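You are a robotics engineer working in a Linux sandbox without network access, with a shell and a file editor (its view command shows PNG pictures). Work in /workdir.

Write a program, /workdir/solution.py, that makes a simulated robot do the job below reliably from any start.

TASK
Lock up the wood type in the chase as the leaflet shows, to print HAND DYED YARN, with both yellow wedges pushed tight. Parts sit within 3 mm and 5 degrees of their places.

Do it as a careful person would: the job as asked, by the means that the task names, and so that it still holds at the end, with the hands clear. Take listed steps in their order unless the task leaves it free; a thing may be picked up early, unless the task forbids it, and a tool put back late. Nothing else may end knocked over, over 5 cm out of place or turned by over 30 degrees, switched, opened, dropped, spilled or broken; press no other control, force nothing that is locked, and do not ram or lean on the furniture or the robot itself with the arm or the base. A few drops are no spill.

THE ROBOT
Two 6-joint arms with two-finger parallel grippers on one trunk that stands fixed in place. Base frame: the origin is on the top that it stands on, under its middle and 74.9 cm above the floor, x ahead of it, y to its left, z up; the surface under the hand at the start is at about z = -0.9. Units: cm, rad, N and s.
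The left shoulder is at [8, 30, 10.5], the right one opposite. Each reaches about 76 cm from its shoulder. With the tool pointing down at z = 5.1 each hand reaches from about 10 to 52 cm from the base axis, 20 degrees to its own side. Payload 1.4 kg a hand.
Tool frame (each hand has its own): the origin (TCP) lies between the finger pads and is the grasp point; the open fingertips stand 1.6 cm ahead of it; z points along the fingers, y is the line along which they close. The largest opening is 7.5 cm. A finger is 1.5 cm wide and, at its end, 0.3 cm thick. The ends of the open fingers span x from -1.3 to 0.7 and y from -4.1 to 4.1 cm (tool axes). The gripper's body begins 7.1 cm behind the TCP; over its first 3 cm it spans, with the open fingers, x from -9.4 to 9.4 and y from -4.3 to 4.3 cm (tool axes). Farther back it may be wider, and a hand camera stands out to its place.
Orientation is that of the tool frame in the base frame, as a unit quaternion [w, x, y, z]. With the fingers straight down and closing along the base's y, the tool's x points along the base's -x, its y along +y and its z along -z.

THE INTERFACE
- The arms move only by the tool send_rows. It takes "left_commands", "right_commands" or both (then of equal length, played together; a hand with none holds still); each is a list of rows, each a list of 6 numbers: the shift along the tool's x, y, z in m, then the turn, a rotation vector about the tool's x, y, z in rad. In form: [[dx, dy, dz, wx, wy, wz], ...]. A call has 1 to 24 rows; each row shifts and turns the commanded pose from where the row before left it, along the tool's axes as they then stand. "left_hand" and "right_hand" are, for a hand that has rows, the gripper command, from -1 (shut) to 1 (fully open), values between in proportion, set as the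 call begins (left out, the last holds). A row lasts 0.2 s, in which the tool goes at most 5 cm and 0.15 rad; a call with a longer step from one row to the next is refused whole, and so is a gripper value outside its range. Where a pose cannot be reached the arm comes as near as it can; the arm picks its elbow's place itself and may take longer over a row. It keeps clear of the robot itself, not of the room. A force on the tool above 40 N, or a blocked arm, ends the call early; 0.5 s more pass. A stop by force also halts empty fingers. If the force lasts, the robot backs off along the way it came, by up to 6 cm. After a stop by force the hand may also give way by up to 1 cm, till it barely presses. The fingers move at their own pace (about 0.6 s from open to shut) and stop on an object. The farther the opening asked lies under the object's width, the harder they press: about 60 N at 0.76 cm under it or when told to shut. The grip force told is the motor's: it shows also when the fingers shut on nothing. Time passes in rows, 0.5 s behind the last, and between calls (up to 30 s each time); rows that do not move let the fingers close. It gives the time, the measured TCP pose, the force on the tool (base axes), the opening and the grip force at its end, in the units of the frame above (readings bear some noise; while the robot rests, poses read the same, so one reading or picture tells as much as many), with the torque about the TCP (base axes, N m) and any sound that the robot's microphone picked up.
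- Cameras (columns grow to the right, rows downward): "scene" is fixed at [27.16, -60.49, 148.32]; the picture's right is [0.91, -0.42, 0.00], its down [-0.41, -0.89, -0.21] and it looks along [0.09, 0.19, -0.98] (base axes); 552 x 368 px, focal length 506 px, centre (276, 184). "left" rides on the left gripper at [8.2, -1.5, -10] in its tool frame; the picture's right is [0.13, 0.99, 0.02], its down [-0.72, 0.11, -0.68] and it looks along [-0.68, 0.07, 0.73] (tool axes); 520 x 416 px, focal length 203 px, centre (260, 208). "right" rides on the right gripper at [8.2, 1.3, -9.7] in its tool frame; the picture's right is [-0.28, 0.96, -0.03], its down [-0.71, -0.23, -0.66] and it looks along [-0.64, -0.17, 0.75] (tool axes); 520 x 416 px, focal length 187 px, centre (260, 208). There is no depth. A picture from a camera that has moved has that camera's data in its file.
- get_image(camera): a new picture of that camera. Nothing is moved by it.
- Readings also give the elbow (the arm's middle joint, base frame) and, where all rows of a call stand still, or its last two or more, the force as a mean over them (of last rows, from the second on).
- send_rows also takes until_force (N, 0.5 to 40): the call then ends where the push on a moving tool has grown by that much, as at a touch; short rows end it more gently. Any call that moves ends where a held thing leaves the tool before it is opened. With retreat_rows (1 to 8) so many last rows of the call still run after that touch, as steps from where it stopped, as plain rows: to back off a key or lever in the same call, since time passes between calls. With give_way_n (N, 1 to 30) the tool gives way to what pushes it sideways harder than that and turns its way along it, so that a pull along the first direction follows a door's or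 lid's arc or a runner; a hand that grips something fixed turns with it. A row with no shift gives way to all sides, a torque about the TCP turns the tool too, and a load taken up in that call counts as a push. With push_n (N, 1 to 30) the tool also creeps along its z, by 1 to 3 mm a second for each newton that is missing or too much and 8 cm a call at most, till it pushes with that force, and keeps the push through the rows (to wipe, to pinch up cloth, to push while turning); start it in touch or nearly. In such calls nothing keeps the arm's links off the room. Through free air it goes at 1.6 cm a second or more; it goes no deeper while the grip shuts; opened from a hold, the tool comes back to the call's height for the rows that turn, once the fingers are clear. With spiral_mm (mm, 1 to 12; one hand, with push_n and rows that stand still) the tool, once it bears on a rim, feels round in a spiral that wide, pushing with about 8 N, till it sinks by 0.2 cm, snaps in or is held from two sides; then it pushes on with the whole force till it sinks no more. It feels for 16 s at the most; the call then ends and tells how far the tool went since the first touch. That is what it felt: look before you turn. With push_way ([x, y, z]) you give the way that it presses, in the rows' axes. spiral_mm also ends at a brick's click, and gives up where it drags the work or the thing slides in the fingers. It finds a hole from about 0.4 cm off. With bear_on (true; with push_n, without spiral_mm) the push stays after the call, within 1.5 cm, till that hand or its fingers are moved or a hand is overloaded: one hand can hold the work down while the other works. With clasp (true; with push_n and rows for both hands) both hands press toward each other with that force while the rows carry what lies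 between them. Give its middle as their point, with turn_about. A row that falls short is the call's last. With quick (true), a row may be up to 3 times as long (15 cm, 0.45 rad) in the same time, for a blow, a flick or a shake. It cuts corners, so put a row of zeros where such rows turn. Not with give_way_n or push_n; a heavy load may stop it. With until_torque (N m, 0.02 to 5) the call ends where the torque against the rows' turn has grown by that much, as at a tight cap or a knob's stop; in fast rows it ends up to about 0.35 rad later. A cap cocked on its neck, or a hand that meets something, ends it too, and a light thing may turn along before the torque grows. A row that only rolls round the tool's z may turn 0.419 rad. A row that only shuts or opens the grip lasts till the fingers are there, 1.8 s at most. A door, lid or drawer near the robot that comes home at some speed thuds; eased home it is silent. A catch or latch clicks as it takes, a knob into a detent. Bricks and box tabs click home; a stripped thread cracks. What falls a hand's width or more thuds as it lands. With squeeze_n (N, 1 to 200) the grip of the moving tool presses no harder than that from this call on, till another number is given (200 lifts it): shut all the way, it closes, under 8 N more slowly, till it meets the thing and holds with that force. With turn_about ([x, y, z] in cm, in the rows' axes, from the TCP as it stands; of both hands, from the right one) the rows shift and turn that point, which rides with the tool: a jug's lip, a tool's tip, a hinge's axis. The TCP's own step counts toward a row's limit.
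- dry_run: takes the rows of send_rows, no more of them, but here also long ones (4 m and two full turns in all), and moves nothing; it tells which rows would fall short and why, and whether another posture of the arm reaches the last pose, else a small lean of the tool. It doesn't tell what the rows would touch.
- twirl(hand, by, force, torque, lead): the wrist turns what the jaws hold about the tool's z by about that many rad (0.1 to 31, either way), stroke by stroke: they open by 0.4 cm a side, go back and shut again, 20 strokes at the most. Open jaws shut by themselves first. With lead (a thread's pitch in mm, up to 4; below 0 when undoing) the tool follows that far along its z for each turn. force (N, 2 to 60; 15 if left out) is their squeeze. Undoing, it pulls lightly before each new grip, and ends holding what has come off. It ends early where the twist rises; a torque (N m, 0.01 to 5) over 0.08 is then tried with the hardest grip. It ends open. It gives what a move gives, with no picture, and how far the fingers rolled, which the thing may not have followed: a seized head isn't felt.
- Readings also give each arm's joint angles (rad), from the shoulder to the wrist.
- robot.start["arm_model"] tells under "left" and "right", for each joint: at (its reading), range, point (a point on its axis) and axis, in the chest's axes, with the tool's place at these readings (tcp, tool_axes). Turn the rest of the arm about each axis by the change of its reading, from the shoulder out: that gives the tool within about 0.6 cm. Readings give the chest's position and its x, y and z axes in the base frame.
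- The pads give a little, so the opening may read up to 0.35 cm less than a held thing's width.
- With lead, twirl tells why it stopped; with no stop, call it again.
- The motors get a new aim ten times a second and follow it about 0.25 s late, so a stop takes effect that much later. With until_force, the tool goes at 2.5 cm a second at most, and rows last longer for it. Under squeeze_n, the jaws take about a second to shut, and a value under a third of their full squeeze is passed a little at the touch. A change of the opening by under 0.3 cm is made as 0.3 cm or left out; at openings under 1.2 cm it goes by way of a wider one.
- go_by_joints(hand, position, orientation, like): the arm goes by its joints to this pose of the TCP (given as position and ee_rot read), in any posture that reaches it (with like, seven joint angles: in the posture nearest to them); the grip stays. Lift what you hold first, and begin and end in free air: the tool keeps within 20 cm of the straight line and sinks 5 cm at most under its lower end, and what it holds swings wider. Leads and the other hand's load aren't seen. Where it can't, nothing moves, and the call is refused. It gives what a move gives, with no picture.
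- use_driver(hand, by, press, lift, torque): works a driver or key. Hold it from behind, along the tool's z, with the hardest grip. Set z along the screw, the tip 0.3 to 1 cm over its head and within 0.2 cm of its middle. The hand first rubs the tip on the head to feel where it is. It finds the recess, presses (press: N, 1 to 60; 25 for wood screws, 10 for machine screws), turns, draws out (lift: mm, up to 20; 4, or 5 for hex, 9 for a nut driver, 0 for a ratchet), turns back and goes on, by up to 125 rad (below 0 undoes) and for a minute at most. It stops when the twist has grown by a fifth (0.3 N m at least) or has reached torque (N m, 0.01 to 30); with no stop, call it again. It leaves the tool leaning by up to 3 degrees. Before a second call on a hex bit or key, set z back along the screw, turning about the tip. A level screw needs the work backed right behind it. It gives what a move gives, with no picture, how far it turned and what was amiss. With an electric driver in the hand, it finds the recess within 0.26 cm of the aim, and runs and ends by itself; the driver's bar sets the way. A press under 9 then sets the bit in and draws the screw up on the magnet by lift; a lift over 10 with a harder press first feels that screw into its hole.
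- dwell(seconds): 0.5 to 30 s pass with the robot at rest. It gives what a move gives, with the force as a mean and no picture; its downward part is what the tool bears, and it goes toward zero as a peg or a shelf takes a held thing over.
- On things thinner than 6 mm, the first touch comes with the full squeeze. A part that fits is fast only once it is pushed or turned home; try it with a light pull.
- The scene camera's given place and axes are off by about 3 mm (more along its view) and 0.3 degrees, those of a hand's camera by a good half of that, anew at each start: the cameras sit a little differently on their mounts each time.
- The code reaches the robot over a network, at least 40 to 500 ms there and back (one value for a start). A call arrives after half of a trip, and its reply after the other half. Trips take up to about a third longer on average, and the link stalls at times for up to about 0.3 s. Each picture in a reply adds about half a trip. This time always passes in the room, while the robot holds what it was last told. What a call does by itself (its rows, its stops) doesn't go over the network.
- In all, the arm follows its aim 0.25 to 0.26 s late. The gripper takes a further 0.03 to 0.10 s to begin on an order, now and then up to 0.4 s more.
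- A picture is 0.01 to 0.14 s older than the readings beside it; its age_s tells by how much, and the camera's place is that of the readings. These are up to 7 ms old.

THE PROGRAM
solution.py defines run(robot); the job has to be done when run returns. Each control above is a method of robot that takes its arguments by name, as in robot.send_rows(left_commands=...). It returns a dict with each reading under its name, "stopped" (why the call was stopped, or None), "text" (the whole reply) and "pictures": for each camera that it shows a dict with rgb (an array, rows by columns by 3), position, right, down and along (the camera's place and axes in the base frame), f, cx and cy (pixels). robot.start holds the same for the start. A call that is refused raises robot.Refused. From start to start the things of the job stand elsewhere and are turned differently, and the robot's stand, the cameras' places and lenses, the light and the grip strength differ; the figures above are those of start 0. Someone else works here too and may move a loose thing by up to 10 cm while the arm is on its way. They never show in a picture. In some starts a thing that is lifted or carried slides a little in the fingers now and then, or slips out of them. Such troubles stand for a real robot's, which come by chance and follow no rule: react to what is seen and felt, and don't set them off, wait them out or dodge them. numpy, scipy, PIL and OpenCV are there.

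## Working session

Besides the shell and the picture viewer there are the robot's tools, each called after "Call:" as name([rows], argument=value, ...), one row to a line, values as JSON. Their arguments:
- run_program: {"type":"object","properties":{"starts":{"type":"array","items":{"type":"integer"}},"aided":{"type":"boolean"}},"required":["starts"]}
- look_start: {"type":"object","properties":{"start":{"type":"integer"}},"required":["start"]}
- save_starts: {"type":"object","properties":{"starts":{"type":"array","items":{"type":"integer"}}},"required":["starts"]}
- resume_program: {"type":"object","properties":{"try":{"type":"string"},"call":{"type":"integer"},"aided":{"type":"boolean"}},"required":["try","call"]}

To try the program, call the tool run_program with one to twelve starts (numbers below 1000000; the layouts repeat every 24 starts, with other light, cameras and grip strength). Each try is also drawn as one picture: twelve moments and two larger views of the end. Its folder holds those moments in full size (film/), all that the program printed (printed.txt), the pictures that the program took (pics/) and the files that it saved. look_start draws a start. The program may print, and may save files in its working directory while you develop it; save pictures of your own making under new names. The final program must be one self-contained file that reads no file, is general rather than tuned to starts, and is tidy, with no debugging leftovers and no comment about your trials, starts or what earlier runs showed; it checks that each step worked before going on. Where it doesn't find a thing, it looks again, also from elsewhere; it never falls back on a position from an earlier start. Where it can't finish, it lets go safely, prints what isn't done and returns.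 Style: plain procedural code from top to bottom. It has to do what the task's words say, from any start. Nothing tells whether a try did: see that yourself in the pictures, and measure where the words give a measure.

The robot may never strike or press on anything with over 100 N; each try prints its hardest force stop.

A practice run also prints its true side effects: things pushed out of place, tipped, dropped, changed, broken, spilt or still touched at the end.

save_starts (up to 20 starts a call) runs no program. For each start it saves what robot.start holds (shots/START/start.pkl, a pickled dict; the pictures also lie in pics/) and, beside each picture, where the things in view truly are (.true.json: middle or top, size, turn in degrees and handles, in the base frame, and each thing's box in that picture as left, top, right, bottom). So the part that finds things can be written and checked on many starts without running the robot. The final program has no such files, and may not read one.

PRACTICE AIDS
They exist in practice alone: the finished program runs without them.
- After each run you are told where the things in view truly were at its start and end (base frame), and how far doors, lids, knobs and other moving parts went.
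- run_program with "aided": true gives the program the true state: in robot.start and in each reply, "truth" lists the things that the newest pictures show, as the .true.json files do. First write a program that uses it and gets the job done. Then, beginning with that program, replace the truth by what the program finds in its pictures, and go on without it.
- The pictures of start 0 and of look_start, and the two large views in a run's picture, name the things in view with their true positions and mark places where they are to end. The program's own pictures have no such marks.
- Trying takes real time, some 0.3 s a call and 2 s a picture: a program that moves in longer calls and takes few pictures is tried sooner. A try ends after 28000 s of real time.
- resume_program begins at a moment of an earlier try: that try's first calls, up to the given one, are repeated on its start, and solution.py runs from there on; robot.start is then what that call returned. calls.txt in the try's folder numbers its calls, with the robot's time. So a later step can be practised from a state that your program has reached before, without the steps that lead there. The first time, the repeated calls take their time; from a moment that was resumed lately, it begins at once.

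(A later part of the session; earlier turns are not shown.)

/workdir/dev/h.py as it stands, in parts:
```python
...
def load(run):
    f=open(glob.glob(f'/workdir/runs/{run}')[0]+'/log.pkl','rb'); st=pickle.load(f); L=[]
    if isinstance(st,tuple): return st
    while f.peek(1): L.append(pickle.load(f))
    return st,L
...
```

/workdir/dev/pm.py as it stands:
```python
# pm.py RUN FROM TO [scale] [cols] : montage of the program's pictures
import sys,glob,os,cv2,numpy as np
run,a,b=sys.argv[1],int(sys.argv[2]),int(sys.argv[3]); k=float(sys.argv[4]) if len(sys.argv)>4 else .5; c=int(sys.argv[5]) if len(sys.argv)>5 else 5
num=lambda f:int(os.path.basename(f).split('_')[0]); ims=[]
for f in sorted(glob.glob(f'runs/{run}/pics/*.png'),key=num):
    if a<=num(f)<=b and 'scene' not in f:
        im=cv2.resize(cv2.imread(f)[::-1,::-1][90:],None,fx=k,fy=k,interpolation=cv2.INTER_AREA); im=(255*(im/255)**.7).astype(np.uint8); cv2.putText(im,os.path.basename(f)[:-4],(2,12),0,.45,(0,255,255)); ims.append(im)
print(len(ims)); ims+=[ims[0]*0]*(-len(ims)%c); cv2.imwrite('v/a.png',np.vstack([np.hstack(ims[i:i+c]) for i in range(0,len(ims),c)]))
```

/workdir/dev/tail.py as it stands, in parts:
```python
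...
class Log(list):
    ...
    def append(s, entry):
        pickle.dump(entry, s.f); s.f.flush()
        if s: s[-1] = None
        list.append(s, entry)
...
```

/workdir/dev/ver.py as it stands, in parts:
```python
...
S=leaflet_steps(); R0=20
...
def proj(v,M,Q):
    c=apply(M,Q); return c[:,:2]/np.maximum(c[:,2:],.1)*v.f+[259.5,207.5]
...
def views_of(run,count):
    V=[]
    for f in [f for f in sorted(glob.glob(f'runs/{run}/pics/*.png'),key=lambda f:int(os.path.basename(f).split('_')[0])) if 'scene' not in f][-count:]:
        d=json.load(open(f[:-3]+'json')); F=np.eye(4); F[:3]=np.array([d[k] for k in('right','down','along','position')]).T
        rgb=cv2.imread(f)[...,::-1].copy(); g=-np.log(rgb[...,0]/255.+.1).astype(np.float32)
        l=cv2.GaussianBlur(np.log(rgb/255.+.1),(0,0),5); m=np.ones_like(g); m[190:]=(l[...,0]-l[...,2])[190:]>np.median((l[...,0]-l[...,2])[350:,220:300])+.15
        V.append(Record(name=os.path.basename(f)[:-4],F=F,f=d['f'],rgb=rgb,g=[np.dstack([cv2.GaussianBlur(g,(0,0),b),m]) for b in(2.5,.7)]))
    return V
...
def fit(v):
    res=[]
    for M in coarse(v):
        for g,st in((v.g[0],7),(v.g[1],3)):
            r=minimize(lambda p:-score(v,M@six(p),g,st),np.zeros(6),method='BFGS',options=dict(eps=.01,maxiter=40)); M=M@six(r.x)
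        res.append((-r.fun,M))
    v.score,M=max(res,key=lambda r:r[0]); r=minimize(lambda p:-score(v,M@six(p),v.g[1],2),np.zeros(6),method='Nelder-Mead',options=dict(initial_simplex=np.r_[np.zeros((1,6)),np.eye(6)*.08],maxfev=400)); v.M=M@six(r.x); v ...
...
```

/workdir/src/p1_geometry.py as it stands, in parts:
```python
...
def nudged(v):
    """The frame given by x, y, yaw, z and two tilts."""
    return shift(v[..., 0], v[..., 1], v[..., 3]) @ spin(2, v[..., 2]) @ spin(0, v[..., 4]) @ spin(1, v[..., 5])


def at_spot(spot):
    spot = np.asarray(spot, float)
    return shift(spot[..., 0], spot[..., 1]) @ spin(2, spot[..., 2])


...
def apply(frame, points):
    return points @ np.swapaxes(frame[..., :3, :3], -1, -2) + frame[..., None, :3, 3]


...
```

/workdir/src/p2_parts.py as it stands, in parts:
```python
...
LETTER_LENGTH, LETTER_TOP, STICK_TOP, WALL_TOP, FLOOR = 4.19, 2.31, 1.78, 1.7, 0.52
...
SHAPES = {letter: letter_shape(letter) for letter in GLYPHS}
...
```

View /workdir/v/a.png

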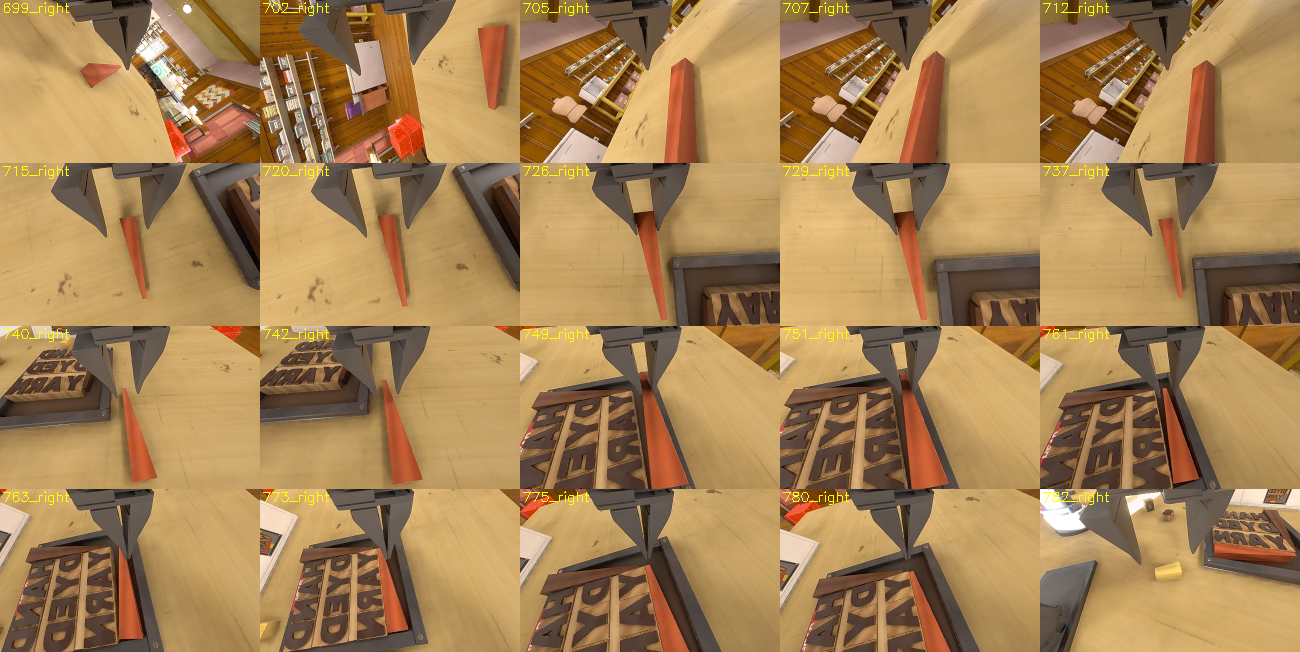

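```bash
cd /workdir && cat src/p8_carry.py
```

```text
# ---------------------------------------------------------------- planning how to carry a part

HOVER = 4.5


def in_chase(spot):
    """The frame on the chase's floor for a spot given in the chase, at nominal size."""
    size = job.x[SIZE]
    return thing_frame(job.chase) @ shift(0, 0, FLOOR * size) @ at_spot(np.multiply(spot, [size, size, 1]))


def forme():
    """The chase and what lies in it."""
    return [job.chase] + [thing for thing in job.things if thing.seated]


def grip_widths(thing, holds):
    """How wide a part is between the fingers. A hold is the tool's frame in the part's."""
    outline = thing.shape.outline * job.x[SIZE]
    across = np.interp(holds[..., 0, 3] - 0.3, outline[:2, 0], (outline[:1:-1] - outline[:2])[:, 1])
    return np.where(abs(holds[..., 0, 1]) > 0.7, np.ptp(outline[:, 0]), across)


def ways_to_hold(thing):
    """The holds for a part and how awkward each is."""
    outline = thing.shape.outline * job.x[SIZE]
    stick = thing.kind in FAMILIES[1]
    yaw, along, tilt, lean = lattice(np.arange(0, 6, np.pi if stick else np.pi / 2),
                                     spread(4, 1) * 0.22 * outline.max() if stick else [-0.6, -0.2, 0, 0.6],
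                                     np.arange(-4, 7) * 0.12, [0, 0.1, -0.1, 0.22, -0.22, 0.36, -0.36, 0.5, -0.5]).T
    spine = (outline[:2] + outline[:1:-1]) / 2
    axis = at_spot([*spine.mean(0), np.arctan2(*(spine[1] - spine[0])[::-1])])
    holds = axis @ spin(2, yaw) @ shift(along) @ spin(0, lean) @ DOWN @ spin(1, -tilt) @ shift(0, 0, -0.9)
    tips = 0.85 if thing.kind == "wedge" else 0.9 * job.x[SIZE] if "taper" in thing.kind else 0.6
    holds[:, 2, 3] += (tips + 0.65 * np.cos(tilt) * np.cos(lean) + 0.45 * abs(np.sin(tilt))
                       + abs(np.sin(lean)) * (grip_widths(thing, holds) / 2 + 0.4))
    costs = 3 * tilt ** 2 + 8 * abs(lean) + (0.06 if stick else 0.8) * along ** 2
    deep = (holds[:, 2, 3] + 1.5 * holds[:, 2, 2] + abs(np.sin(lean)) * grip_widths(thing, holds) / 2
            < thing.shape.top * job.x[SIZE] - 0.2)
    return holds[deep], costs[deep]


def strain(arm, thing, tools, gaps):
    """How awkward it is to bring the open fingers down round a part to each tool frame; infinite if impossible."""
    q = joints_for(arm, tools)
    costs = np.full(len(q), np.inf)
    gaps = np.round(np.broadcast_to(gaps, len(q)) * 5) / 5
    for gap in np.unique(gaps[slack(q) > 0.03]):
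        chosen = (slack(q) > 0.03) & (gaps == gap)
        above = reachable(arm, shift(0, 0, HOVER) @ tools[chosen])
        room = np.minimum(clearance(arm, q[chosen], gap, [thing]), clearance(arm, np.nan_to_num(above), gap, [thing]))
        costs[chosen] = np.interp(np.where(slack(above) > 0, room, -1),
                                  [-0.05, 0.1, 0.3, 0.55], [12, 6, 1.5, 0], np.inf)
    return costs + np.interp(slack(q), [0.03, 0.1, 0.25], [2, 0.5, 0])


def tried_before(tools):
    """An extra cost for tool frames like those at which something has gone wrong."""
    return sum(2 * np.exp(-abs((tools - failed) * [1, 1, 1, 0.3]).sum((1, 2)) / 2) for failed in job.failed)


def landing(step, thing, holds):
    """For each hold, the frames by which the part goes down near its place, with room for the fingers."""
    none = np.zeros(len(holds))
    if thing.kind == "wedge":
        wall = np.sign(wrap(step.spot[2], np.pi / 2))
        back = spin(2, none - wall * HALF_TAPER) @ shift(-6.2, -0.5 * wall) @ spin(2, wall * HALF_TAPER)
        moves = [shift(0, 0, 0.4) @ back, shift(0, 0, -0.15) @ back]
    elif "taper" in thing.kind:
        away = 1 if thing.kind == "dark taper" else -1
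        corner = shift(*thing.shape.outline[0 if away > 0 else 3] * job.x[SIZE])
        swung = corner @ spin(2, away * 1.05 / (holds[:, 0, 3] - corner[0, 3])) @ inverse(corner)
        moves = [shift(x, away * y, z) @ swung for x, y, z in
                 ((0.9, 0.6, 1.65), (0.9, -0.1, 1.65), (0.9, 0.05, 0.25), (-0.1, 0.1, 0.15), (0, 0.1, -0.15))]
    else:
        crosswise = abs(holds[:, 0, 1]) > 0.7
        moves = [shift(np.where(crosswise, 1.3, free), -np.where(crosswise, free, 1.3), z)
                 for free, z in ((0.55, 0.4), (-0.25, 0.15), (-0.15, -0.15))]
    return in_chase(step.spot) @ np.stack(moves, 1)


def ways_round(thing, holds):
    """The holds, and for a part that is the same both ways round, those with the part turned."""
    return spin(2, np.arange(0, 6, thing.shape.period))[:, None] @ holds


def placing_strain(arm, step, thing, holds):
    frames = landing(step, thing, holds)
    rest = frames[:, 2 if "taper" in thing.kind else 0]
    rest[:, 2, 3] = in_chase(step.spot)[2, 3]
    costs = strain(arm, thing, rest @ holds, grip_widths(thing, holds) + release_room(thing))
    suited = abs(holds[:, 2, 1]) < 0.17
    if thing.kind == "wedge":
        suited &= abs(holds[:, 0, 1]) > 0.7
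    if thing.kind in FAMILIES[1]:
        suited &= abs(holds[:, 0, 3] - 0.8 * ("taper" in thing.kind)) < (2.6 if "taper" in thing.kind else 3.6)
    return np.where(suited, costs, np.inf)


def release_room(thing):
    return 0.5 if "taper" in thing.kind else 0.8


def free_frames(thing):
    """Frames on the bare table, among the other things, at which a part can be put down, and their costs."""
    size = job.x[SIZE]
    corners = cv2.convexHull(np.float32(job.ground))
    spots = job.chance.uniform([*np.min(job.ground, 0), -np.pi], [*np.max(job.ground, 0), np.pi], (5000, 3))
    spots = spots[[cv2.pointPolygonTest(corners, spot[:2], True) > length(thing.shape.outline).max() - 2
                   for spot in spots]]
    frames = shift(0, 0, job.x[LEVEL]) @ at_spot(spots)
    rim = np.c_[thing.shape.edges[::3, :2] * size, np.full(len(thing.shape.edges[::3]), 1.6)]
    frames = frames[room_around(apply(frames, rim), 0, [thing]).min(1) > 1.55]
    aside = abs(spot_of(inverse(shape_frame(job.chase)) @ frames)[:, :2]) - OUTSIDE / 2
    frames = frames[aside.max(1) > 0][:350]
    detour = cdist(frames[:, :2, 3], [thing_frame(thing)[:2, 3], thing_frame(job.chase)[:2, 3]]).sum(1)
    return frames, 0.03 * detour + 3 * sum(length(frames[:, :2, 3] - failed[:2, 3]) < 6 for failed in job.failed)


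def best_of_each_way(holds, costs):
    """The cheapest hold for each way that the hand can face."""
    facing = np.round(np.arctan2(holds[:, 1, 1], holds[:, 0, 1]) / (np.pi / 2)) % 4
    best = [np.where(facing == way, costs, np.inf).argmin() for way in np.unique(facing[np.isfinite(costs)])]
    return [(holds[i], costs[i]) for i in best]


def onward_costs(step, thing, frames):
    """What it would cost to get a part into its place from each of the frames."""
    holds, awkward = ways_to_hold(thing)
    holds, awkward = holds[awkward < 1.2], awkward[awkward < 1.2]
    onward = 12 + 0.3 * length(frames[:, :2, 3] - job.x[job.chase.slot[:2]])
    for arm in job.arms:
        for hold, cost in best_of_each_way(holds, awkward + placing_strain(arm, step, thing, holds)):
            for turned in ways_round(thing, hold)[:, 0]:
                onward = np.minimum(onward, cost + strain(arm, thing, frames @ turned, grip_widths(thing, hold) + 1.5))
    return onward


def plan_pick(step, thing):
    """The cost, arm and hold for taking a part to its place, or first to where it is easier to take, and how
    awkward its easiest grip is."""
    holds, awkward = ways_to_hold(thing)
    picks, plans = [], []
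    for arm in job.arms:
        costs = awkward + strain(arm, thing, thing_frame(thing) @ holds, grip_widths(thing, holds) + 1.5)
        costs += 2 * tried_before(thing_frame(thing) @ holds)
        picks += [(arm, hold, cost) for hold, cost in best_of_each_way(holds, costs) if cost < 9]
        fair = np.flatnonzero(costs < 9)
        for turned in ways_round(thing, holds[fair]) if len(fair) else []:
            total = (costs[fair] + 0.7 * awkward[fair] + placing_strain(arm, step, thing, turned)
                     + 0.3 * (not arm.at_work))
            plans.append((total.min(), arm, holds[fair[total.argmin()]]))
    if all(cost > 4.5 for cost, _, _ in plans):
        frames, costs = free_frames(thing)
        costs = costs + onward_costs(step, thing, frames)
        for arm, hold, cost in picks:
            total = cost + 2 + costs + strain(arm, thing, frames @ hold, grip_widths(thing, hold) + 1.5)
            plans.append((total.min(initial=np.inf), arm, hold))
    easiest = min((cost for _, _, cost in picks), default=np.inf)
    return *min(plans, key=lambda plan: plan[0], default=(np.inf, None, None)), easiest


# ---------------------------------------------------------------- taking up and setting down

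def hold_of(thing):
    return inverse(thing_frame(thing)) @ tool_frame(thing.holder)


def rise(arm, height):
    glide(arm, shift(0, 0, height) @ tool_frame(arm), 1.0, within=np.inf)


def descend(arm, tool, within=None, short=0.45):
    """Goes down to a tool frame; something is amiss if the tool stops more than short above it."""
    left = glide(arm, tool, 0.7 if within else 0.4, within)
    note("descend", left)
    if left[2] < -short:
        job.failed.append(tool)
        raise Trouble("something is in the way down")


def take_up(arm, thing, hold):
    width, planned = grip_widths(thing, hold), thing_frame(thing) @ hold
    gaps = np.minimum(width + np.array([3, 2.2, 1.5]), 7.4)
    costs = strain(arm, thing, np.array([planned] * 3), gaps + [0.8, 0.6, 0]) + [0, 0.2, 0.6]
    travel(arm, reachable(arm, shift(0, 0, HOVER) @ planned), gaps[costs.argmin()])
    for height in (2.2, 0):
        view = look(arm)
        if height and thing.seen < job.looks - 1:
            job.failed.append(planned)
            thing.misses = 9
            raise Trouble(f"the {thing.kind} is not where it was")
        if height and thing.kind in LETTERS and not thing.certain and contradicts(read_letter(thing, [view]), thing):
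            read_again(thing)
            raise Trouble(f"the {thing.kind} looks like another letter")
        tool = thing_frame(thing) @ hold
        if length((tool - planned)[:3, 3]) > 1.2 or length((tool - planned)[:3, 1]) > 0.2:
            raise Trouble(f"the {thing.kind} has moved")
        descend(arm, shift(0, 0, height) @ tool, 0.2)
    send(arm, [arm.aim] * 5, 0, squeeze_n=35)
    note("grip", thing.kind, float(width), arm.gap)
    lean, height = abs(hold[2, 1]), thing.shape.top * job.x[SIZE]
    on_other_face = upright_kind(thing) == "strip" and lean < 0.25 and -0.26 < arm.gap - height < 0.1 + lean
    if not (on_other_face or -0.55 < arm.gap - width < 0.35 + 2 * lean):
        job.failed.append(planned)
        thing.empty_grips += arm.gap < 0.4
        set_gap(arm, max(arm.gap, width) + 1)
        loosen(thing, 0.7, 0.2)
        raise Trouble(f"the fingers have missed the {thing.kind}")
    reached = inverse(thing_frame(thing)) @ tool_frame(arm)
    closing = unit(hold[:3, 1] * [1, 1, 0])
    settled = hold @ spin(1, np.arcsin(hold[:3, 0] @ reached[:3, 2]))
    settled[:3, 3] = reached[:3, 3] - closing * (closing @ (reached - hold)[:3, 3])
    arm.held, thing.holder, thing.grip = thing, arm, inverse(settled)
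    if on_other_face:
        thing.kind, thing.grip = STRIP_ON_SIDE if thing.kind == "strip" else "strip", thing.grip @ spin(2, np.pi / 2)
        thing.shape = SHAPES[thing.kind]
    job.x[thing.slot] = 0
    reset_doubt(thing, np.zeros(6))
    rise(arm, HOVER)


def lay(thing, spot):
    """Counts a part as lying at a spot, on the table or seated on the chase's floor."""
    thing.seated = (abs(spot_of(inverse(shape_frame(job.chase)) @ at_spot(spot))[:2]) < INSIDE / 2).all()
    job.x[thing.slot] = [*spot, FLOOR * job.x[SIZE] * thing.seated, 0, 0]
    thing.shape = DARK_IN_CHASE if thing.seated and thing.kind == "dark taper" else SHAPES[thing.kind]


def let_go(thing):
    lay(thing, spot_of(thing_frame(thing)))
    reset_doubt(thing, [0.3, 0.3, 0.3 / length(thing.shape.outline).max(), 0, 0, 0])
    thing.holder.held = thing.holder = None


def set_down(thing, way_down, in_place):
    """Sets a held part down, by its place or on the table. way_down gives the part's frames for a hold."""
    arm = thing.holder

    def tools(height=None):
        frames = way_down(hold_of(thing))
        if height is not None:
            frames[:, 2, 3] = frames[-1, 2, 3] + height
        return frames @ hold_of(thing)

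    travel(arm, reachable(arm, tools(HOVER)[0]))
    clarity = 0
    for _ in range(2):
        clarity = max(clarity, check_hold(look(arm), thing))
        descend(arm, tools(2.9)[0], 0.15)
    if in_place and clarity < 0.29 and thing.poor_holds < 2:
        thing.poor_holds += 1
        raise Trouble(f"the {thing.kind} sits badly in the fingers")
    if in_place and max(other.seen for other in forme()) < job.looks - 2:
        job.chase.misses = 9
        raise Trouble("the chase does not show")
    first, *rest = tools()
    descend(arm, first, 0.2 if in_place else None, 0.45 if in_place else 1.6)
    for tool in rest:
        descend(arm, tool, None, 0.75 if in_place else 2.2)
    send(arm, [arm.q] * 2)
    turned = thing_frame(thing)[2, 2] < 0.8
    set_gap(arm, max(arm.gap, grip_widths(thing, hold_of(thing)))
            + (release_room(thing) if in_place else 0.6 if turned else 1.5))
    let_go(thing)
    if turned:
        glide(arm, shift(*(-2.5 * tool_frame(arm)[:2, 2]), 0.4) @ tool_frame(arm), 0.5)
    rise(arm, HOVER)


def deliver(step, thing):
    """Sets a held part down by its place if this hold allows it, or else where a better hold can be had."""
    arm = thing.holder
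    holds = ways_round(thing, hold_of(thing))[:, 0]
    direct = placing_strain(arm, step, thing, holds) + (np.inf if step.landings > 1 else 0)
    note("deliver", direct)
    if direct.min() > 4:
        frames, costs = free_frames(thing)
        costs = costs + onward_costs(step, thing, frames) + strain(arm, thing, frames @ holds[0], arm.gap + 1.5)
        if costs.min(initial=np.inf) + 2 * step.fetches - 2 < direct.min():
            note("relay", spot_of(frames[costs.argmin()]), costs.min())
            set_down(thing, lambda _: shift(0, 0, [0.5, -0.15]) @ frames[costs.argmin()], False)
            return
    if np.isinf(direct.min()):
        raise Trouble(f"there is nowhere to put the {thing.kind} down")
    step.landings += 1
    turn = spin(2, np.pi * direct.argmin())
    set_down(thing, lambda hold: landing(step, thing, turn @ hold[None])[0] @ turn, True)


SHUT_CORNERS = np.vstack([lattice([-0.45, 0.7], [-0.28, 0.28], [1.55]), lattice([-3.1, 0.7], [-0.9, 0.9], [-1.7])])


def easy_ground():
    """The points on the table at which an arm can work at ease."""
    reach, bearing = lattice(np.arange(23, 60, 1.5), spread(2.3, 0.035)).T
    points = []
    for arm in job.arms:
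        tools = (shift(*arm.base[:2, 3], job.x[LEVEL] + 3) @ spin(2, bearing) @ shift(reach)
                 @ spin(1, np.interp(reach, [42, 60], [0, -0.7])) @ DOWN)
        q = np.nan_to_num(joints_for(arm, tools))
        room = np.min([distance_to(planes, tools[:, :3, 3]) for planes in job.fixtures], 0)
        points.append(tools[(room > 8) & (slack(q) > 0) & (clearance(arm, q, 5, job.things) > 0.6), :2, 3])
    return KDTree(np.vstack(points))


def remoteness(points):
    """How far points on the table are from the easy ground."""
    return np.maximum(job.easy.query(points[:, :2])[0] - 1, 0)


def hook_costs(arm, thing, choices):
    """For each choice of how to hook the shut fingers over a part's top edge: the cost, tool frame and move."""
    around, beyond, slant, far, yaw, lean, roll = choices.T
    frame, top, rows = thing_frame(thing), thing.shape.top * job.x[SIZE], np.arange(len(choices))
    outline, side, share = footprint(thing.kind, spot_of(frame)), around.astype(int), around % 1
    edges, inward = (np.roll(outline, -1, 0) - outline)[side], np.arctan2(*-outward(outline)[side].T[::-1])
    hooks = shift(*(outline[side] + edges * share[:, None]).T, frame[2, 3] + top) @ spin(2, inward)
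    out, ways, walls = (frame - arm.base)[:2, 3], spin(2, inward + slant)[:, :3, 0], prism(outline, 0, 1)[:4]
    tools = spin(2, np.arctan2(out[1], out[0]) + yaw - inward) @ spin(1, -lean) @ spin(2, roll) @ DOWN
    corners = apply(tools, SHUT_CORNERS)
    inside = corners[..., :1] - corners[rows, corners[..., 2].argmin(1), None, :1] - beyond[:, None, None]
    tip, other = lattice(range(4), range(8)).astype(int).T
    rises = (corners[:, other] - corners[:, tip]) / np.maximum(inside[:, other] - inside[:, tip], 1e-3)
    crossings = corners[:, tip] - rises * inside[:, tip]
    lowest = rows, np.where((inside[:, tip] < 0) & (inside[:, other] > 0), crossings, 99)[..., 2].argmin(1)
    tools, slope, moves = hooks @ shift(*-crossings[lowest].T) @ tools, rises[lowest][:, 2], ways * far[:, None]
    stance = (-(hooks[:, :, 3] @ walls.T - 0.01) / np.maximum(ways @ walls[:, :3].T, 1e-6)).min(1) / top
    gain = remoteness(frame[None, :3, 3]) - remoteness(frame[:3, 3] + moves)
    costs = (np.interp(stance, [0.6, 1, 1.3], [6, 1, 0], np.inf) + np.interp(beyond, [0.3, 0.9], [2, 0])
             + np.interp(length(edges) * (0.5 - abs(share - 0.5)), [0.3, 0.6, 1.2], [4, 1, 0], np.inf)
             + np.interp(slope * np.cos(slant), [0.1, 0.25, 0.4], [5, 1, 0], np.inf) + tried_before(tools)
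             + np.interp(slope, [0.55, 1], [0, 4], None, np.inf) + np.interp(gain, [-6, 0, 2, 6], [20, 6, 2.5, 0]))
    q = joints_for(arm, tools)
    upper_arm = apply(links(arm, np.nan_to_num(q))[0], LINK_BALLS[0][:, :3])
    costs += 10 * np.maximum(LINK_BALLS[0][:, 3] - distance_to(job.fixtures[0], upper_arm), 0).max(1)
    return np.where(slack(q) > 0.03, costs, np.inf), tools, moves


def plan_drag(thing):
    """For a part that is hard to grip where it lies: the cost, the arm, the frame of its fingers hooked over
    the part, and the move that makes the part easier to take."""
    low, high = np.array([[0, 0.3, -1.1, 2, -1.1, 0, -2.4], [3.999, 1.2, 1.1, 6, 1.1, 1.3, 2.4]])
    rim = apply(thing_frame(thing), load_balls(thing)[:, :3]) + [0, 0, 0.8]
    plans = []
    for arm in job.arms:
        choices = job.chance.uniform(low, high, (30000, 7))
        for stray in (0.12, 0.06, 0.03, 0):
            costs, tools, moves = hook_costs(arm, thing, choices)
            fair = np.argsort(costs)[:1500]
            costs, tools, moves = costs[fair], tools[fair], moves[fair]
            room = room_around(rim + np.linspace(moves / 4, moves, 4)[:, :, None], 0.4, [thing]).min(2)
            costs += (np.interp(room.min(0), [-1, 0, 0.8], [12, 1.5, 0]) + np.interp(room[-1], [0, 2], [1.5, 0])
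                      + strain(arm, thing, tools, 0) + strain(arm, thing, shift(*moves.T) @ tools, 0))
            plans.append((costs.min(), arm, tools[costs.argmin()], moves[costs.argmin()]))
            best = choices[fair[np.argsort(costs)[:40]]]
            choices = np.clip(job.chance.normal(np.tile(best, (100, 1)), stray * (high - low)), low, high)
        note("drag plan", arm.name, costs.min(), best[0]) if np.isfinite(costs.min()) else 0
    return min(plans, key=lambda plan: plan[0])


def drag(arm, tool, move, thing):
    """Draws a part over the table by its top edge."""
    hooked = inverse(thing_frame(thing)) @ tool
    job.failed.append(tool)
    travel(arm, reachable(arm, shift(0, 0, 3) @ tool), 0)
    for height in (1.5, 0.5):
        look(arm)
        tool = thing_frame(thing) @ hooked
        descend(arm, shift(0, 0, height) @ tool, 0.2, np.inf)
    glide(arm, tool, 0.3, force=(0, 0, -1.5))
    lever = complex(*(apply(tool, TIP)[0, :2] - job.x[thing.slot[:2]]))
    loosen(thing, 1.5, 0.3)
    glide(arm, shift(*move) @ tool, 0.5, force=(0, 0, -1.5))
    note("dragged")
    pull = 0.85 * complex(*move[:2])
    turn = (lever.conjugate() * pull).imag / (abs(lever) ** 2 + 20)
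    pull += lever * (1 - np.exp(1j * turn))
    job.x[thing.slot[:3]] += pull.real, pull.imag, turn
    rise(arm, HOVER)
    check_on(arm, thing)
```

```bash
cd /workdir && python dev/pm.py 038_start72 640 690 .62 4; sed -n 590,645p runs/038_start72/calls.txt | awk '{printf "%s:%s:%s ", $1,$2,substr($4,1,2)}'
```

```text
12
590:1472.6:se 591:1472.8:ge 592:1475.0:se 593:1478.3:se 594:1480.5:se 595:1481.6:se 596:1483.1:se 597:1486.2:se 598:1486.5:ge 599:1490.0:se 600:1490.2:ge 601:1493.3:se 602:1495.3:se 603:1495.5:ge 604:1498.6:se 605:1501.5:se 606:1504.7:se 607:1509.0:se 608:1509.9:go 609:1510.1:ge 610:1513.1:se 611:1515.0:se 612:1515.2:ge 613:1517.6:se 614:1520.1:se 615:1522.2:se 616:1525.0:se 617:1527.9:se 618:1530.0:se 619:1531.2:se 620:1532.7:se 621:1535.8:se 622:1536.0:ge 623:1541.8:se 624:1542.0:ge 625:1544.2:se 626:1546.2:se 627:1549.1:se 628:1552.6:se 629:1556.3:se 630:1556.6:ge 631:1562.0:se 632:1562.2:ge 633:1564.5:se 634:1567.2:se 635:1570.4:se 636:1574.1:se 637:1574.3:ge 638:1583.1:se 639:1583.3:ge 640:1586.1:se 641:1586.3:ge 642:1588.6:se 643:1590.9:se 644:1595.7:se 645:1598.8:se 
```

View /workdir/v/a.png

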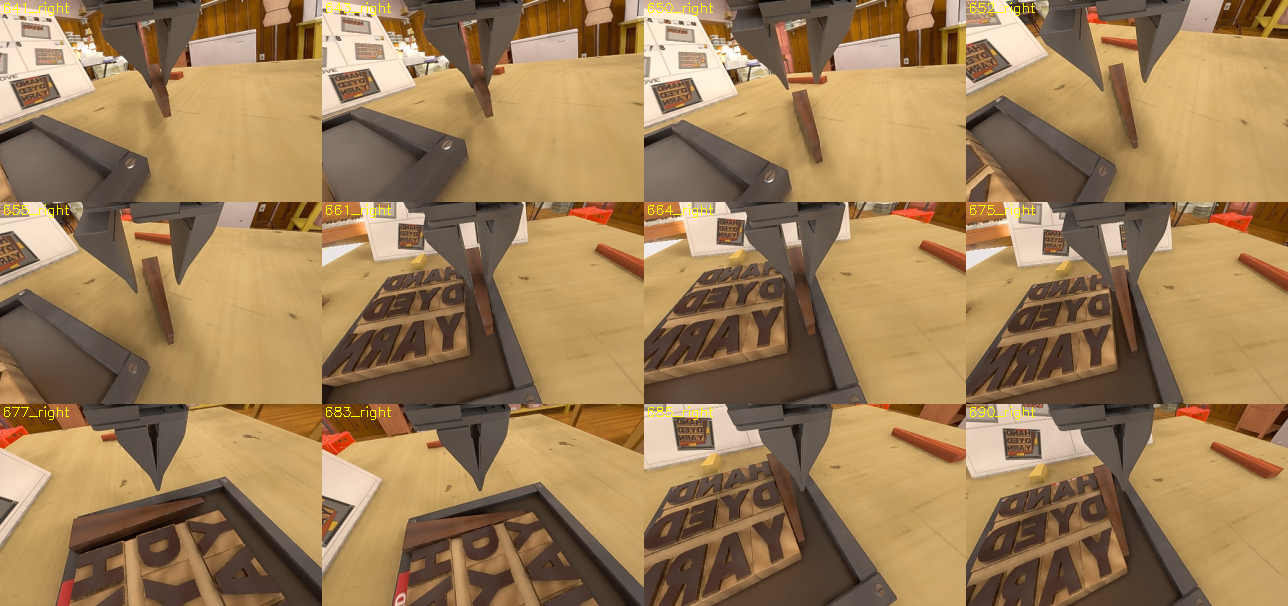

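```bash
cd /workdir && python - <<'E'
import cv2,numpy as np
ims=[]
for n,(x,y) in ((652,(200,150)),(655,(200,150)),(661,(200,150)),(664,(200,150)),(675,(200,170))):
    im=cv2.imread(f'runs/038_start72/pics/{n}_right.png')[::-1,::-1][y:y+180,x:x+100]; im=cv2.resize(im,None,fx=2.6,fy=2.6,interpolation=cv2.INTER_CUBIC); ims.append((255*(im/255)**.6).astype(np.uint8))
a=np.hstack(ims); ims=[]
for n in (677,683):
    im=cv2.imread(f'runs/038_start72/pics/{n}_right.png')[::-1,::-1][215:345,90:340]; im=cv2.resize(im,None,fx=2.6,fy=2.6,interpolation=cv2.INTER_CUBIC); ims.append((255*(im/255)**.6).astype(np.uint8))
cv2.imwrite('v/a.png',np.vstack([a,np.hstack(ims)]))
E
```

```text
(no output)
```

View /workdir/v/a.png

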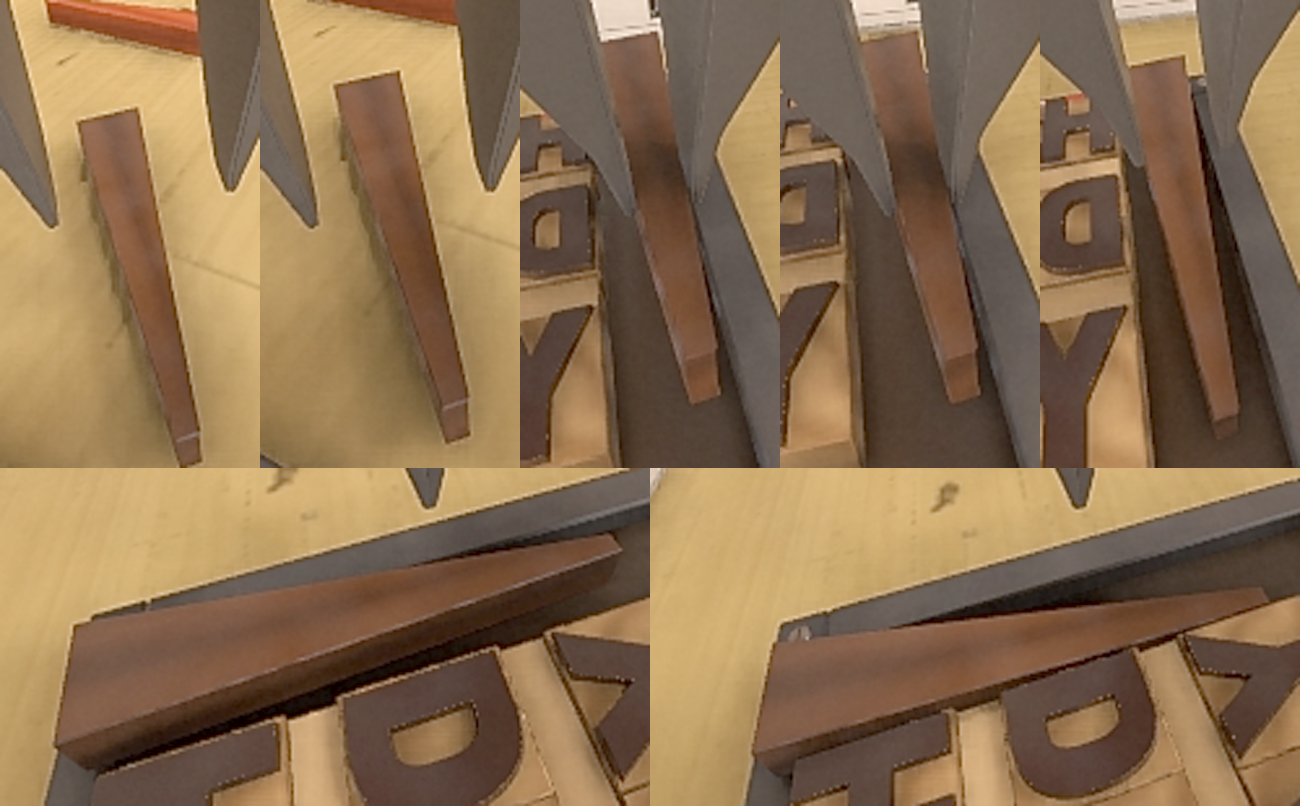

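```bash
cd /workdir && sed -n 1,152p src/p8z_fallen.py
```

```text
# ---------------------------------------------------------------- parts that have fallen or do not sit flat

FACES = np.array([np.eye(4), spin(0, np.pi), *(spin(axis, side * np.pi / 2) for axis in (0, 1) for side in (1, -1))])
COMPASS = spin(2, np.arange(8) * np.pi / 4)[:, :3, 0].astype(np.float32)


def relief(middle, solids):
    """The heights of the table and the solids, a little shrunk, within 25 cm of a middle."""
    points = lattice(*[spread(25, 1 / GRAIN)] * 2, [job.x[LEVEL]])[:, [1, 0, 2]] + [*middle, 0]
    hits = [first_hits(solids, row + [0, 0, 6], row) for row in points.reshape(-1, 50 * GRAIN + 1, 3)]
    heights = cv2.erode(np.float32(job.x[LEVEL] + 6 - 6 * np.array(hits)), np.ones((3, 3)))
    return Record(corner=points[0, :2], heights=heights[..., None])


def skin(shape):
    """Points close together on a block's edges and along the middles of its faces."""
    across, up = np.transpose([(0, 0), (0.5, 0), (1, 0), (1, 0.5), (1, 1), (0.5, 1), (0, 1), (0, 0.5)])
    ends = [np.c_[a + np.outer(across, b - a), up * shape.top] for a, b in shape.outline[[[0, 3], [1, 2]]]]
    return np.linspace(*ends, int(np.ptp(shape.outline[:, 0]) / 0.8) + 2, dtype=np.float32).reshape(-1, 3)


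def footing(shape, frames, ground):
    """For a part in each frame: how far it floats above a relief, and how far it would be from balancing on it."""
    points = apply(np.float32(frames @ scaled(job.x[SIZE])), skin(shape))
    gaps = points[..., 2] - sample(ground.heights, (points[..., :2] - ground.corner) * GRAIN)[..., 0]
    least = gaps.min(1, keepdims=True)
    props = (points - points.mean(1, keepdims=True)) @ COMPASS.T - 5 * (gaps - least)[..., None]
    return least[:, 0], np.maximum(-props.max(1).min(1), 0)


def jostled(shape, frames, stray):
    """The frames shifted and turned at random about the part's middle, by about so many cm."""
    middle, half = shift(0, 0, shape.top / 2), np.ptp(shape.outline, axis=0) / 2
    scales = stray / np.array([1, 1, half.max(), 1, max(half[1], 1.2), max(half[0], 1.2)])
    changes = job.chance.normal(0, scales, (len(frames), 6)) * (job.chance.random((len(frames), 6)) < 0.6)
    return frames @ middle @ nudged(changes) @ inverse(middle)


def tumbled(shape, middle, stray, ground):
    """Random frames in which a part may have come to rest near a middle."""
    count, chance = 3000, job.chance
    faces = chance.choice(FACES[:4 if shape.outline.max() > 4 else 6], count)
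    extents = np.ptp(apply(faces, skin(shape)[::3]), axis=1)[:, :2]
    tilts = chance.uniform(-1, 1, (count, 2)) * np.minimum(2.6 / extents, 0.8) * (chance.random((count, 2)) < 0.55)
    frames = (shift(*chance.normal(middle, stray, (count, 2)).T) @ spin(2, chance.uniform(0, 2 * np.pi, count))
              @ spin(1, tilts[:, 0]) @ spin(0, tilts[:, 1]) @ faces @ shift(0, 0, -shape.top / 2))
    gaps, imbalance = footing(shape, frames, ground)
    return (shift(0, 0, -gaps) @ frames)[imbalance < 0.6]


def flips(shape):
    """The four ways round, in its own frame, in which a block takes up about the same room."""
    centre = shift(*shape.wires[:, 0].mean(0))
    return centre @ np.array([np.eye(4), *(spin(axis, np.pi) for axis in range(3))]) @ inverse(centre)


def dullness(kind, views, frames):
    """For a bright part in each frame: by how much what shows there is too dull for it."""
    core = apply(frames @ scaled(job.x[SIZE]), SHAPES[kind].face[::len(SHAPES[kind].face) // 8] * [1, 1, 0.6])
    values = np.hstack([sample(view.image, pixels(view, inverse(view.frame), core)) for view in views])
    return (np.clip(-0.1 - values[..., :3] @ GLOW.get(kind, [0, 0, 0]), 0, 0.3) * values[..., 3]).mean(1)


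def locate(kind, views, middle, stray):
    """The frame, however it is turned, in which a part best shows near a middle, and how clearly it does."""
    shape, solids = SHAPES[kind], all_solids()
    ground, depths = relief(middle, solids), [depth_map(view, solids) for view in views]

    def merits(frames, strict):
        wires = shape.all_wires if strict else shape.wires
        agree, count = sum(np.array(wire_scores(view, field, wires, frames @ scaled(job.x[SIZE])))
                           for view, field in zip(views, fields))
        gaps, imbalance = footing(shape, frames, ground)
        return ((agree - 0.12 * count) / (0.5 * len(views) * len(shape.wires)) - dullness(kind, views, frames)
                - (1 + strict) * (0.15 * np.maximum(abs(gaps) - 0.15, 0) + 0.05 * imbalance))

    fields = [wire_field(view, 1.6, depth) for view, depth in zip(views, depths)]
    batches = (tumbled(shape, middle, stray, ground) for _ in range(int(40 * stray)))
    frames = np.vstack([batch[np.argsort(-merits(batch, False))[:3]] for batch in batches if len(batch)])
    for round_, step in enumerate(np.geomspace(0.3, 0.04, 14)):
        if round_ == 5:
            fields = [wire_field(view, 0.9, depth) for view, depth in zip(views, depths)]
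            frames = (frames[:, None] @ flips(shape)).reshape(-1, 4, 4)
        tries = np.concatenate([frames, jostled(shape, np.tile(frames, (3000 // len(frames), 1, 1)), step)])
        scores = merits(tries, round_ >= 5).reshape(-1, len(frames))
        frames = tries.reshape(-1, len(frames), 4, 4)[scores.argmax(0), np.arange(len(frames))]
        frames = frames[np.argsort(-scores.max(0))[:int(0.6 * len(frames)) + 2]]
    return frames[0], scores.max()


def inked_way_round(shape, views, frame):
    """The frame of a letter's block, flipped so that its glyph is where the ink shows, or else out of sight."""
    if abs(frame[2, 2]) < 0.7:
        views = views + [look_closely(frame[:2, 3], side=side * frame[:3, 2] * [1, 1, 0]) for side in (1, -1)]
    frames, scores = frame @ flips(shape), np.zeros(4)
    for view in filter(None, views):
        for i, points in enumerate(apply(frames @ scaled(job.x[SIZE]), shape.face)):
            values, eye = sample(view.image, pixels(view, inverse(view.frame), points)), view.frame[:3, 3]
            shown = (values[:, 3] > 0.99) & (first_hits(all_solids(), points, eye) == 1)
            if shown.mean() > 0.5:
                (light, both), (_, ink) = np.cov(values[shown, :3] @ BRIGHTNESS, shape.ink[shown])
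                scores[i] += (max(unit(eye - points.mean(0)) @ frames[i, :3, 2], 0) ** 2
                              * (-both / np.sqrt(light * ink + 1e-4) - 0.42))
    note("ink", scores)
    return frames[scores.argmax()]


def place_thing(kind, frame):
    """Adds a part that lies in a frame. One that is not upright counts as a plain block with its top towards +x."""
    shape, axis = SHAPES[kind], abs(frame[2, :3]).argmax()
    if kind in ("strip", "wedge") and frame[2, 2] < 0:
        frame = frame @ flips(shape)[1]
    if frame[2, 2] < abs(frame[2, axis]):
        sizes = np.r_[np.ptp(shape.outline[:, 0]), (shape.outline[2:, 1] - shape.outline[:2, 1]).mean(), shape.top]
        up, top = np.eye(3)[axis] * np.sign(frame[2, axis]), np.eye(3)[2 if axis < 2 else sizes[:2].argmin()]
        turn = shift(*shape.outline.mean(0) * job.x[SIZE], shape.top / 2 * job.x[SIZE])
        turn[:3, :3] = np.transpose([top, np.cross(up, top), up])
        width, depth, height = sizes @ abs(turn[:3, :3])
        kind, frame = f"{kind} fallen on face {axis}", frame @ turn @ shift(0, 0, -height / 2 * job.x[SIZE])
        SHAPES.setdefault(kind, block_shape(rectangle(width, depth), height, np.pi))
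    thing = new_thing(kind, spot_of(frame), 0.15, 1)
    lay(thing, spot_of(frame))
    if abs(apply(inverse(thing_frame(thing)) @ frame, np.c_[thing.shape.outline, np.zeros(4)])[:, 2]).max() > 0.55:
        yaw, *tilts = Rotation.from_matrix(frame[:3, :3]).as_euler("ZXY")
        job.x[thing.slot], thing.seated = [*frame[:2, 3], yaw, frame[2, 3] - job.x[LEVEL], *tilts], False
    return thing


def find_fallen(kind, middle, stray):
    """Looks from several sides for a part that has fallen near a middle. True if it is found."""
    views = []
    for _ in range(4):
        views += filter(None, [look_closely(middle, views, 16)])
    keep_case(kind, views, middle, stray)  # dev
    frame, score = locate(kind, views, middle, stray) if views else (None, 0)
    note("score", kind, score)
    if score > 0.35:
        place_thing(kind, inked_way_round(SHAPES[kind], views, frame) if kind in LETTERS else frame)
        note("located", job.things[-1].kind, job.x[job.things[-1].slot], job.things[-1].seated, score)
    return score > 0.35


def inspect(thing):
    """Sees whether a part that seems to overlap its neighbours lies on top of them."""
    spot = job.x[thing.slot[:3]]
    forget(thing)
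    if not find_fallen(thing.kind, spot[:2], 1):
        lay(new_thing(thing.kind, spot, 0.15, 1), spot)
```

```bash
cd /workdir && cat > dev/q1.py <<'E'
src=open('dev/ver.py').read().split("if __name__")[0]; exec(src)
from scipy.optimize import least_squares
V={v.name[:3]:v for v in views_of('038_start72',55) if v.name[:3] in('661','664','675','677','683')}
o=SHAPES['dark taper'].outline; T=STICK_TOP; C=lambda i,z:[*o[i],z]
D={'661':((520,0,200,150),[(C(3,T),657,32),(C(1,T),683,362),(C(2,T),715,352),(C(1,0),692,404),(C(2,0),720,397)]),
'664':((780,0,200,150),[(C(3,T),915,33),(C(1,T),943,358),(C(2,T),975,352),(C(1,0),950,404),(C(2,0),979,398)]),
'675':((1040,0,200,170),[(C(3,T),1184,57),(C(0,T),1129,67),(C(1,T),1214,419),(C(2,T),1240,413),(C(1,0),1218,440)]),
'677':((0,468,90,215),[(C(3,T),76,624),(C(0,T),55,746),(C(0,0),88,775),(C(2,T),608,533),(C(1,T),622,548),(C(1,0),613,580)]),
'683':((650,468,90,215),[(C(3,T),777,642),(C(0,T),753,753),(C(0,0),786,779),(C(2,T),1256,587),(C(1,T),1269,600)])}
for k,((ox,oy,x0,y0),pts) in D.items():
    v=V[k]; fit(v); Q=np.array([p[0] for p in pts]); uv=[519,415]-((np.array([p[1:] for p in pts])-[ox,oy]+.5)/2.6-.5+[x0,y0])
    r=least_squares(lambda p:np.r_[(proj(v,v.M@at_spot(S[-4].spot)@nudged(p),Q)-uv).ravel()],np.zeros(6)); F=nudged(r.x)
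    print(k,round(v.score,1),'res',abs(r.fun).max().round(1),'wide',apply(F,np.array([C(0,0)]))[0]-C(0,0),'thin',apply(F,np.array([C(1,0)]))[0]-C(1,0))
E
python dev/q1.py; sed -n 116,147p src/p4_sight.py; grep -n -A32 "^def look_closely" src/p7*.py | cut -d- -f2-
```

```text
661 9.3 res 0.5 wide [0.37 0.69 3.7 ] thin [0.3  2.11 3.96]
664 8.9 res 0.7 wide [0.32 0.7  2.54] thin [0.24 2.22 2.78]
675 9.8 res 1.8 wide [-0.66  0.71  1.31] thin [-0.75  1.84  0.08]
677 4.1 res 1.2 wide [-0.57  0.36  1.71] thin [-0.69  1.73  0.35]
683 4.8 res 1.0 wide [-0.8   0.1   1.42] thin [-0.84  0.26  0.32]
def wire_scores(view, field, wires, frames):
    """For a block in each of the frames, however it is turned: the sum of its visible edge points' agreement with
    a wire field, and their number."""
    to_camera = (inverse(camera_frame(view)) @ frames).astype(np.float32)
    points, ways, first, second = np.moveaxis(wires.astype(np.float32)
                                              @ np.swapaxes(to_camera[:, None, :3, :3], -1, -2), 2, 0)
    points = points + to_camera[:, None, :3, 3]
    facing = [np.einsum("ijk,ijk->ij", points, normals) < 0 for normals in (first, second)]
    flat = points[..., :2] / np.maximum(points[..., 2:], 0.01)
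    du, dv = np.moveaxis(unit(ways[..., :2] - flat * ways[..., 2:]), -1, 0)
    values = sample(field, view.centre + view.f * flat)
    weights = (((facing[0] | facing[1]) - 0.4 * (facing[0] & facing[1]))
               * values[..., 2] * (points[..., 2] < values[..., 3] + 0.4))
    agree = values[..., 0] * (dv * dv - du * du) - values[..., 1] * 2 * du * dv
    return (weights * np.maximum(agree, -0.2)).sum(1), weights.sum(1)


def depth_map(view, solids):
    """How far ahead of the camera each pixel meets one of the solids, up to 100 cm."""
    rows, columns = view.image.shape[:2]
    camera, uv = camera_frame(view), lattice(np.arange(0.5, rows, 2), np.arange(0.5, columns, 2))[:, ::-1]
    ends = apply(camera, 100 * np.c_[(uv - view.centre) / view.f, np.ones(len(uv))]).reshape(len(uv) // (columns // 2),
                                                                                             -1, 3)
    return cv2.resize(np.float32([100 * first_hits(solids, camera[None, :3, 3], row) for row in ends]), (columns, rows))


def wire_field(view, blur, depth=100):
    """For each pixel: the way of its edge as a doubled angle, whether it shows the room, and its depth."""
    field = cv2.GaussianBlur(np.dstack([edge_field(view.image)[..., 2:], view.image[..., 3]]), (0, 0), blur)
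    return np.dstack([field, np.broadcast_to(np.float32(depth), field.shape[:2])])


336:def look_closely(spot, views=(), apart=8, side=(0, 0, 1)):
    """A close view of a spot, if there is one, from one side and so far apart from the given views."""
    target = np.r_[spot[:2], job.x[LEVEL] + 2]
    earlier = np.reshape([view.frame[:3, 3] for view in views], (-1, 3))
    choices = []
    for arm in job.arms:
        eyes = (links(arm, job.postures)[3] @ arm.mount)[:, :3, 3]
        quality = view_quality(arm, job.postures, target + lattice([-3, 0, 3], [-3, 0, 3], [0])).mean(1)
        facing = np.maximum(unit(eyes - target) @ side, 0) ** (3 - 2 * side[2])
        choices.append((arm, job.postures, quality * facing * cdist(eyes, earlier).min(1, initial=apart)))
    return look_from_best(choices)


def read_letter(thing, views):
    """Which letter the views show where a known one lies; None if they do not show that spot."""
    known, flats = job.things, close_ups(views, shape_frame(thing), thing.shape)
    job.things = [other for other in known if other is not thing]
    find = identify(flats, LETTERS) if flats else None
    job.things = known
    return find


def contradicts(find, thing):
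    if find is None or find.score < 0.4 or find.lead < 0.06 * (lacking(thing.kind) >= 0):
        return False
    return find.kind != thing.kind or abs(wrap(find.spot[2] - job.x[thing.slot[2]], thing.shape.period)) > 0.6


def read_again(thing):
    """Decides from several sides which letter a block bears, and which way round it lies."""
    views = []
    for _ in range(3):
        views += filter(None, [look_closely(job.x[thing.slot[:3]], views)])
```

```bash
cd /workdir && python - <<'E'
import glob,json,os,numpy as np
num=lambda f:int(os.path.basename(f).split('_')[0])
for f in sorted(glob.glob('runs/038_start79/pics/*right.json'),key=num):
    d=json.load(open(f)); p=np.array(d['position'])
    if np.linalg.norm(p[:2]-[82,-22])<17: print(num(f),p.round(0).astype(int),end='; ')
E
sed -n 1,400p src/p6_motion.py | awk '/^def glide/,/^def set_gap/' | head -60
```

```text
73 [ 72 -13  18]; 88 [ 70 -26  15]; 109 [ 72 -13  18]; 362 [72 -9  9]; 364 [72 -9  7]; 373 [ 71 -13   8]; 377 [ 73 -36   6]; 379 [ 73 -35   4]; 386 [ 72 -33   5]; 390 [ 72 -13  17]; 393 [ 74 -11   9]; 396 [ 74 -10   7]; 402 [ 72 -15   8]; 406 [ 73 -14   9]; 408 [ 73 -14   7]; 413 [ 73 -18   8]; def glide(arm, tools, pace=0.7, within=None, force=(0, 0, 0)):
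    """Moves the tool straight through the given frames: either, in free air, until it is within so many cm of
    the last one, or once, to touch something. Returns what is left of the way."""
    stops = reachable(arm, np.reshape(tools, (-1, 4, 4)))
    if slack(stops).min() < 0:
        raise Trouble("a pose is out of reach")
    drive(arm, np.vstack([leg(arm, a, b) for a, b in zip([arm.q, *stops], stops)]), pace, None, within is None, force)
    for tries_left in range(5, -1, -1):
        aim, now = links(arm, np.array([stops[-1], arm.q]))[3]
        left = (aim - now)[:3, 3]
        if within is None or not tries_left or length(left * [1, 1, 0.6]) < within or length(left) > 1.5:
            return left
        drive(arm, stops[-1:], pace)
```

```bash
cd /workdir && python dev/pm.py 038_start79 362 413 .5 5
```

```text
13
```

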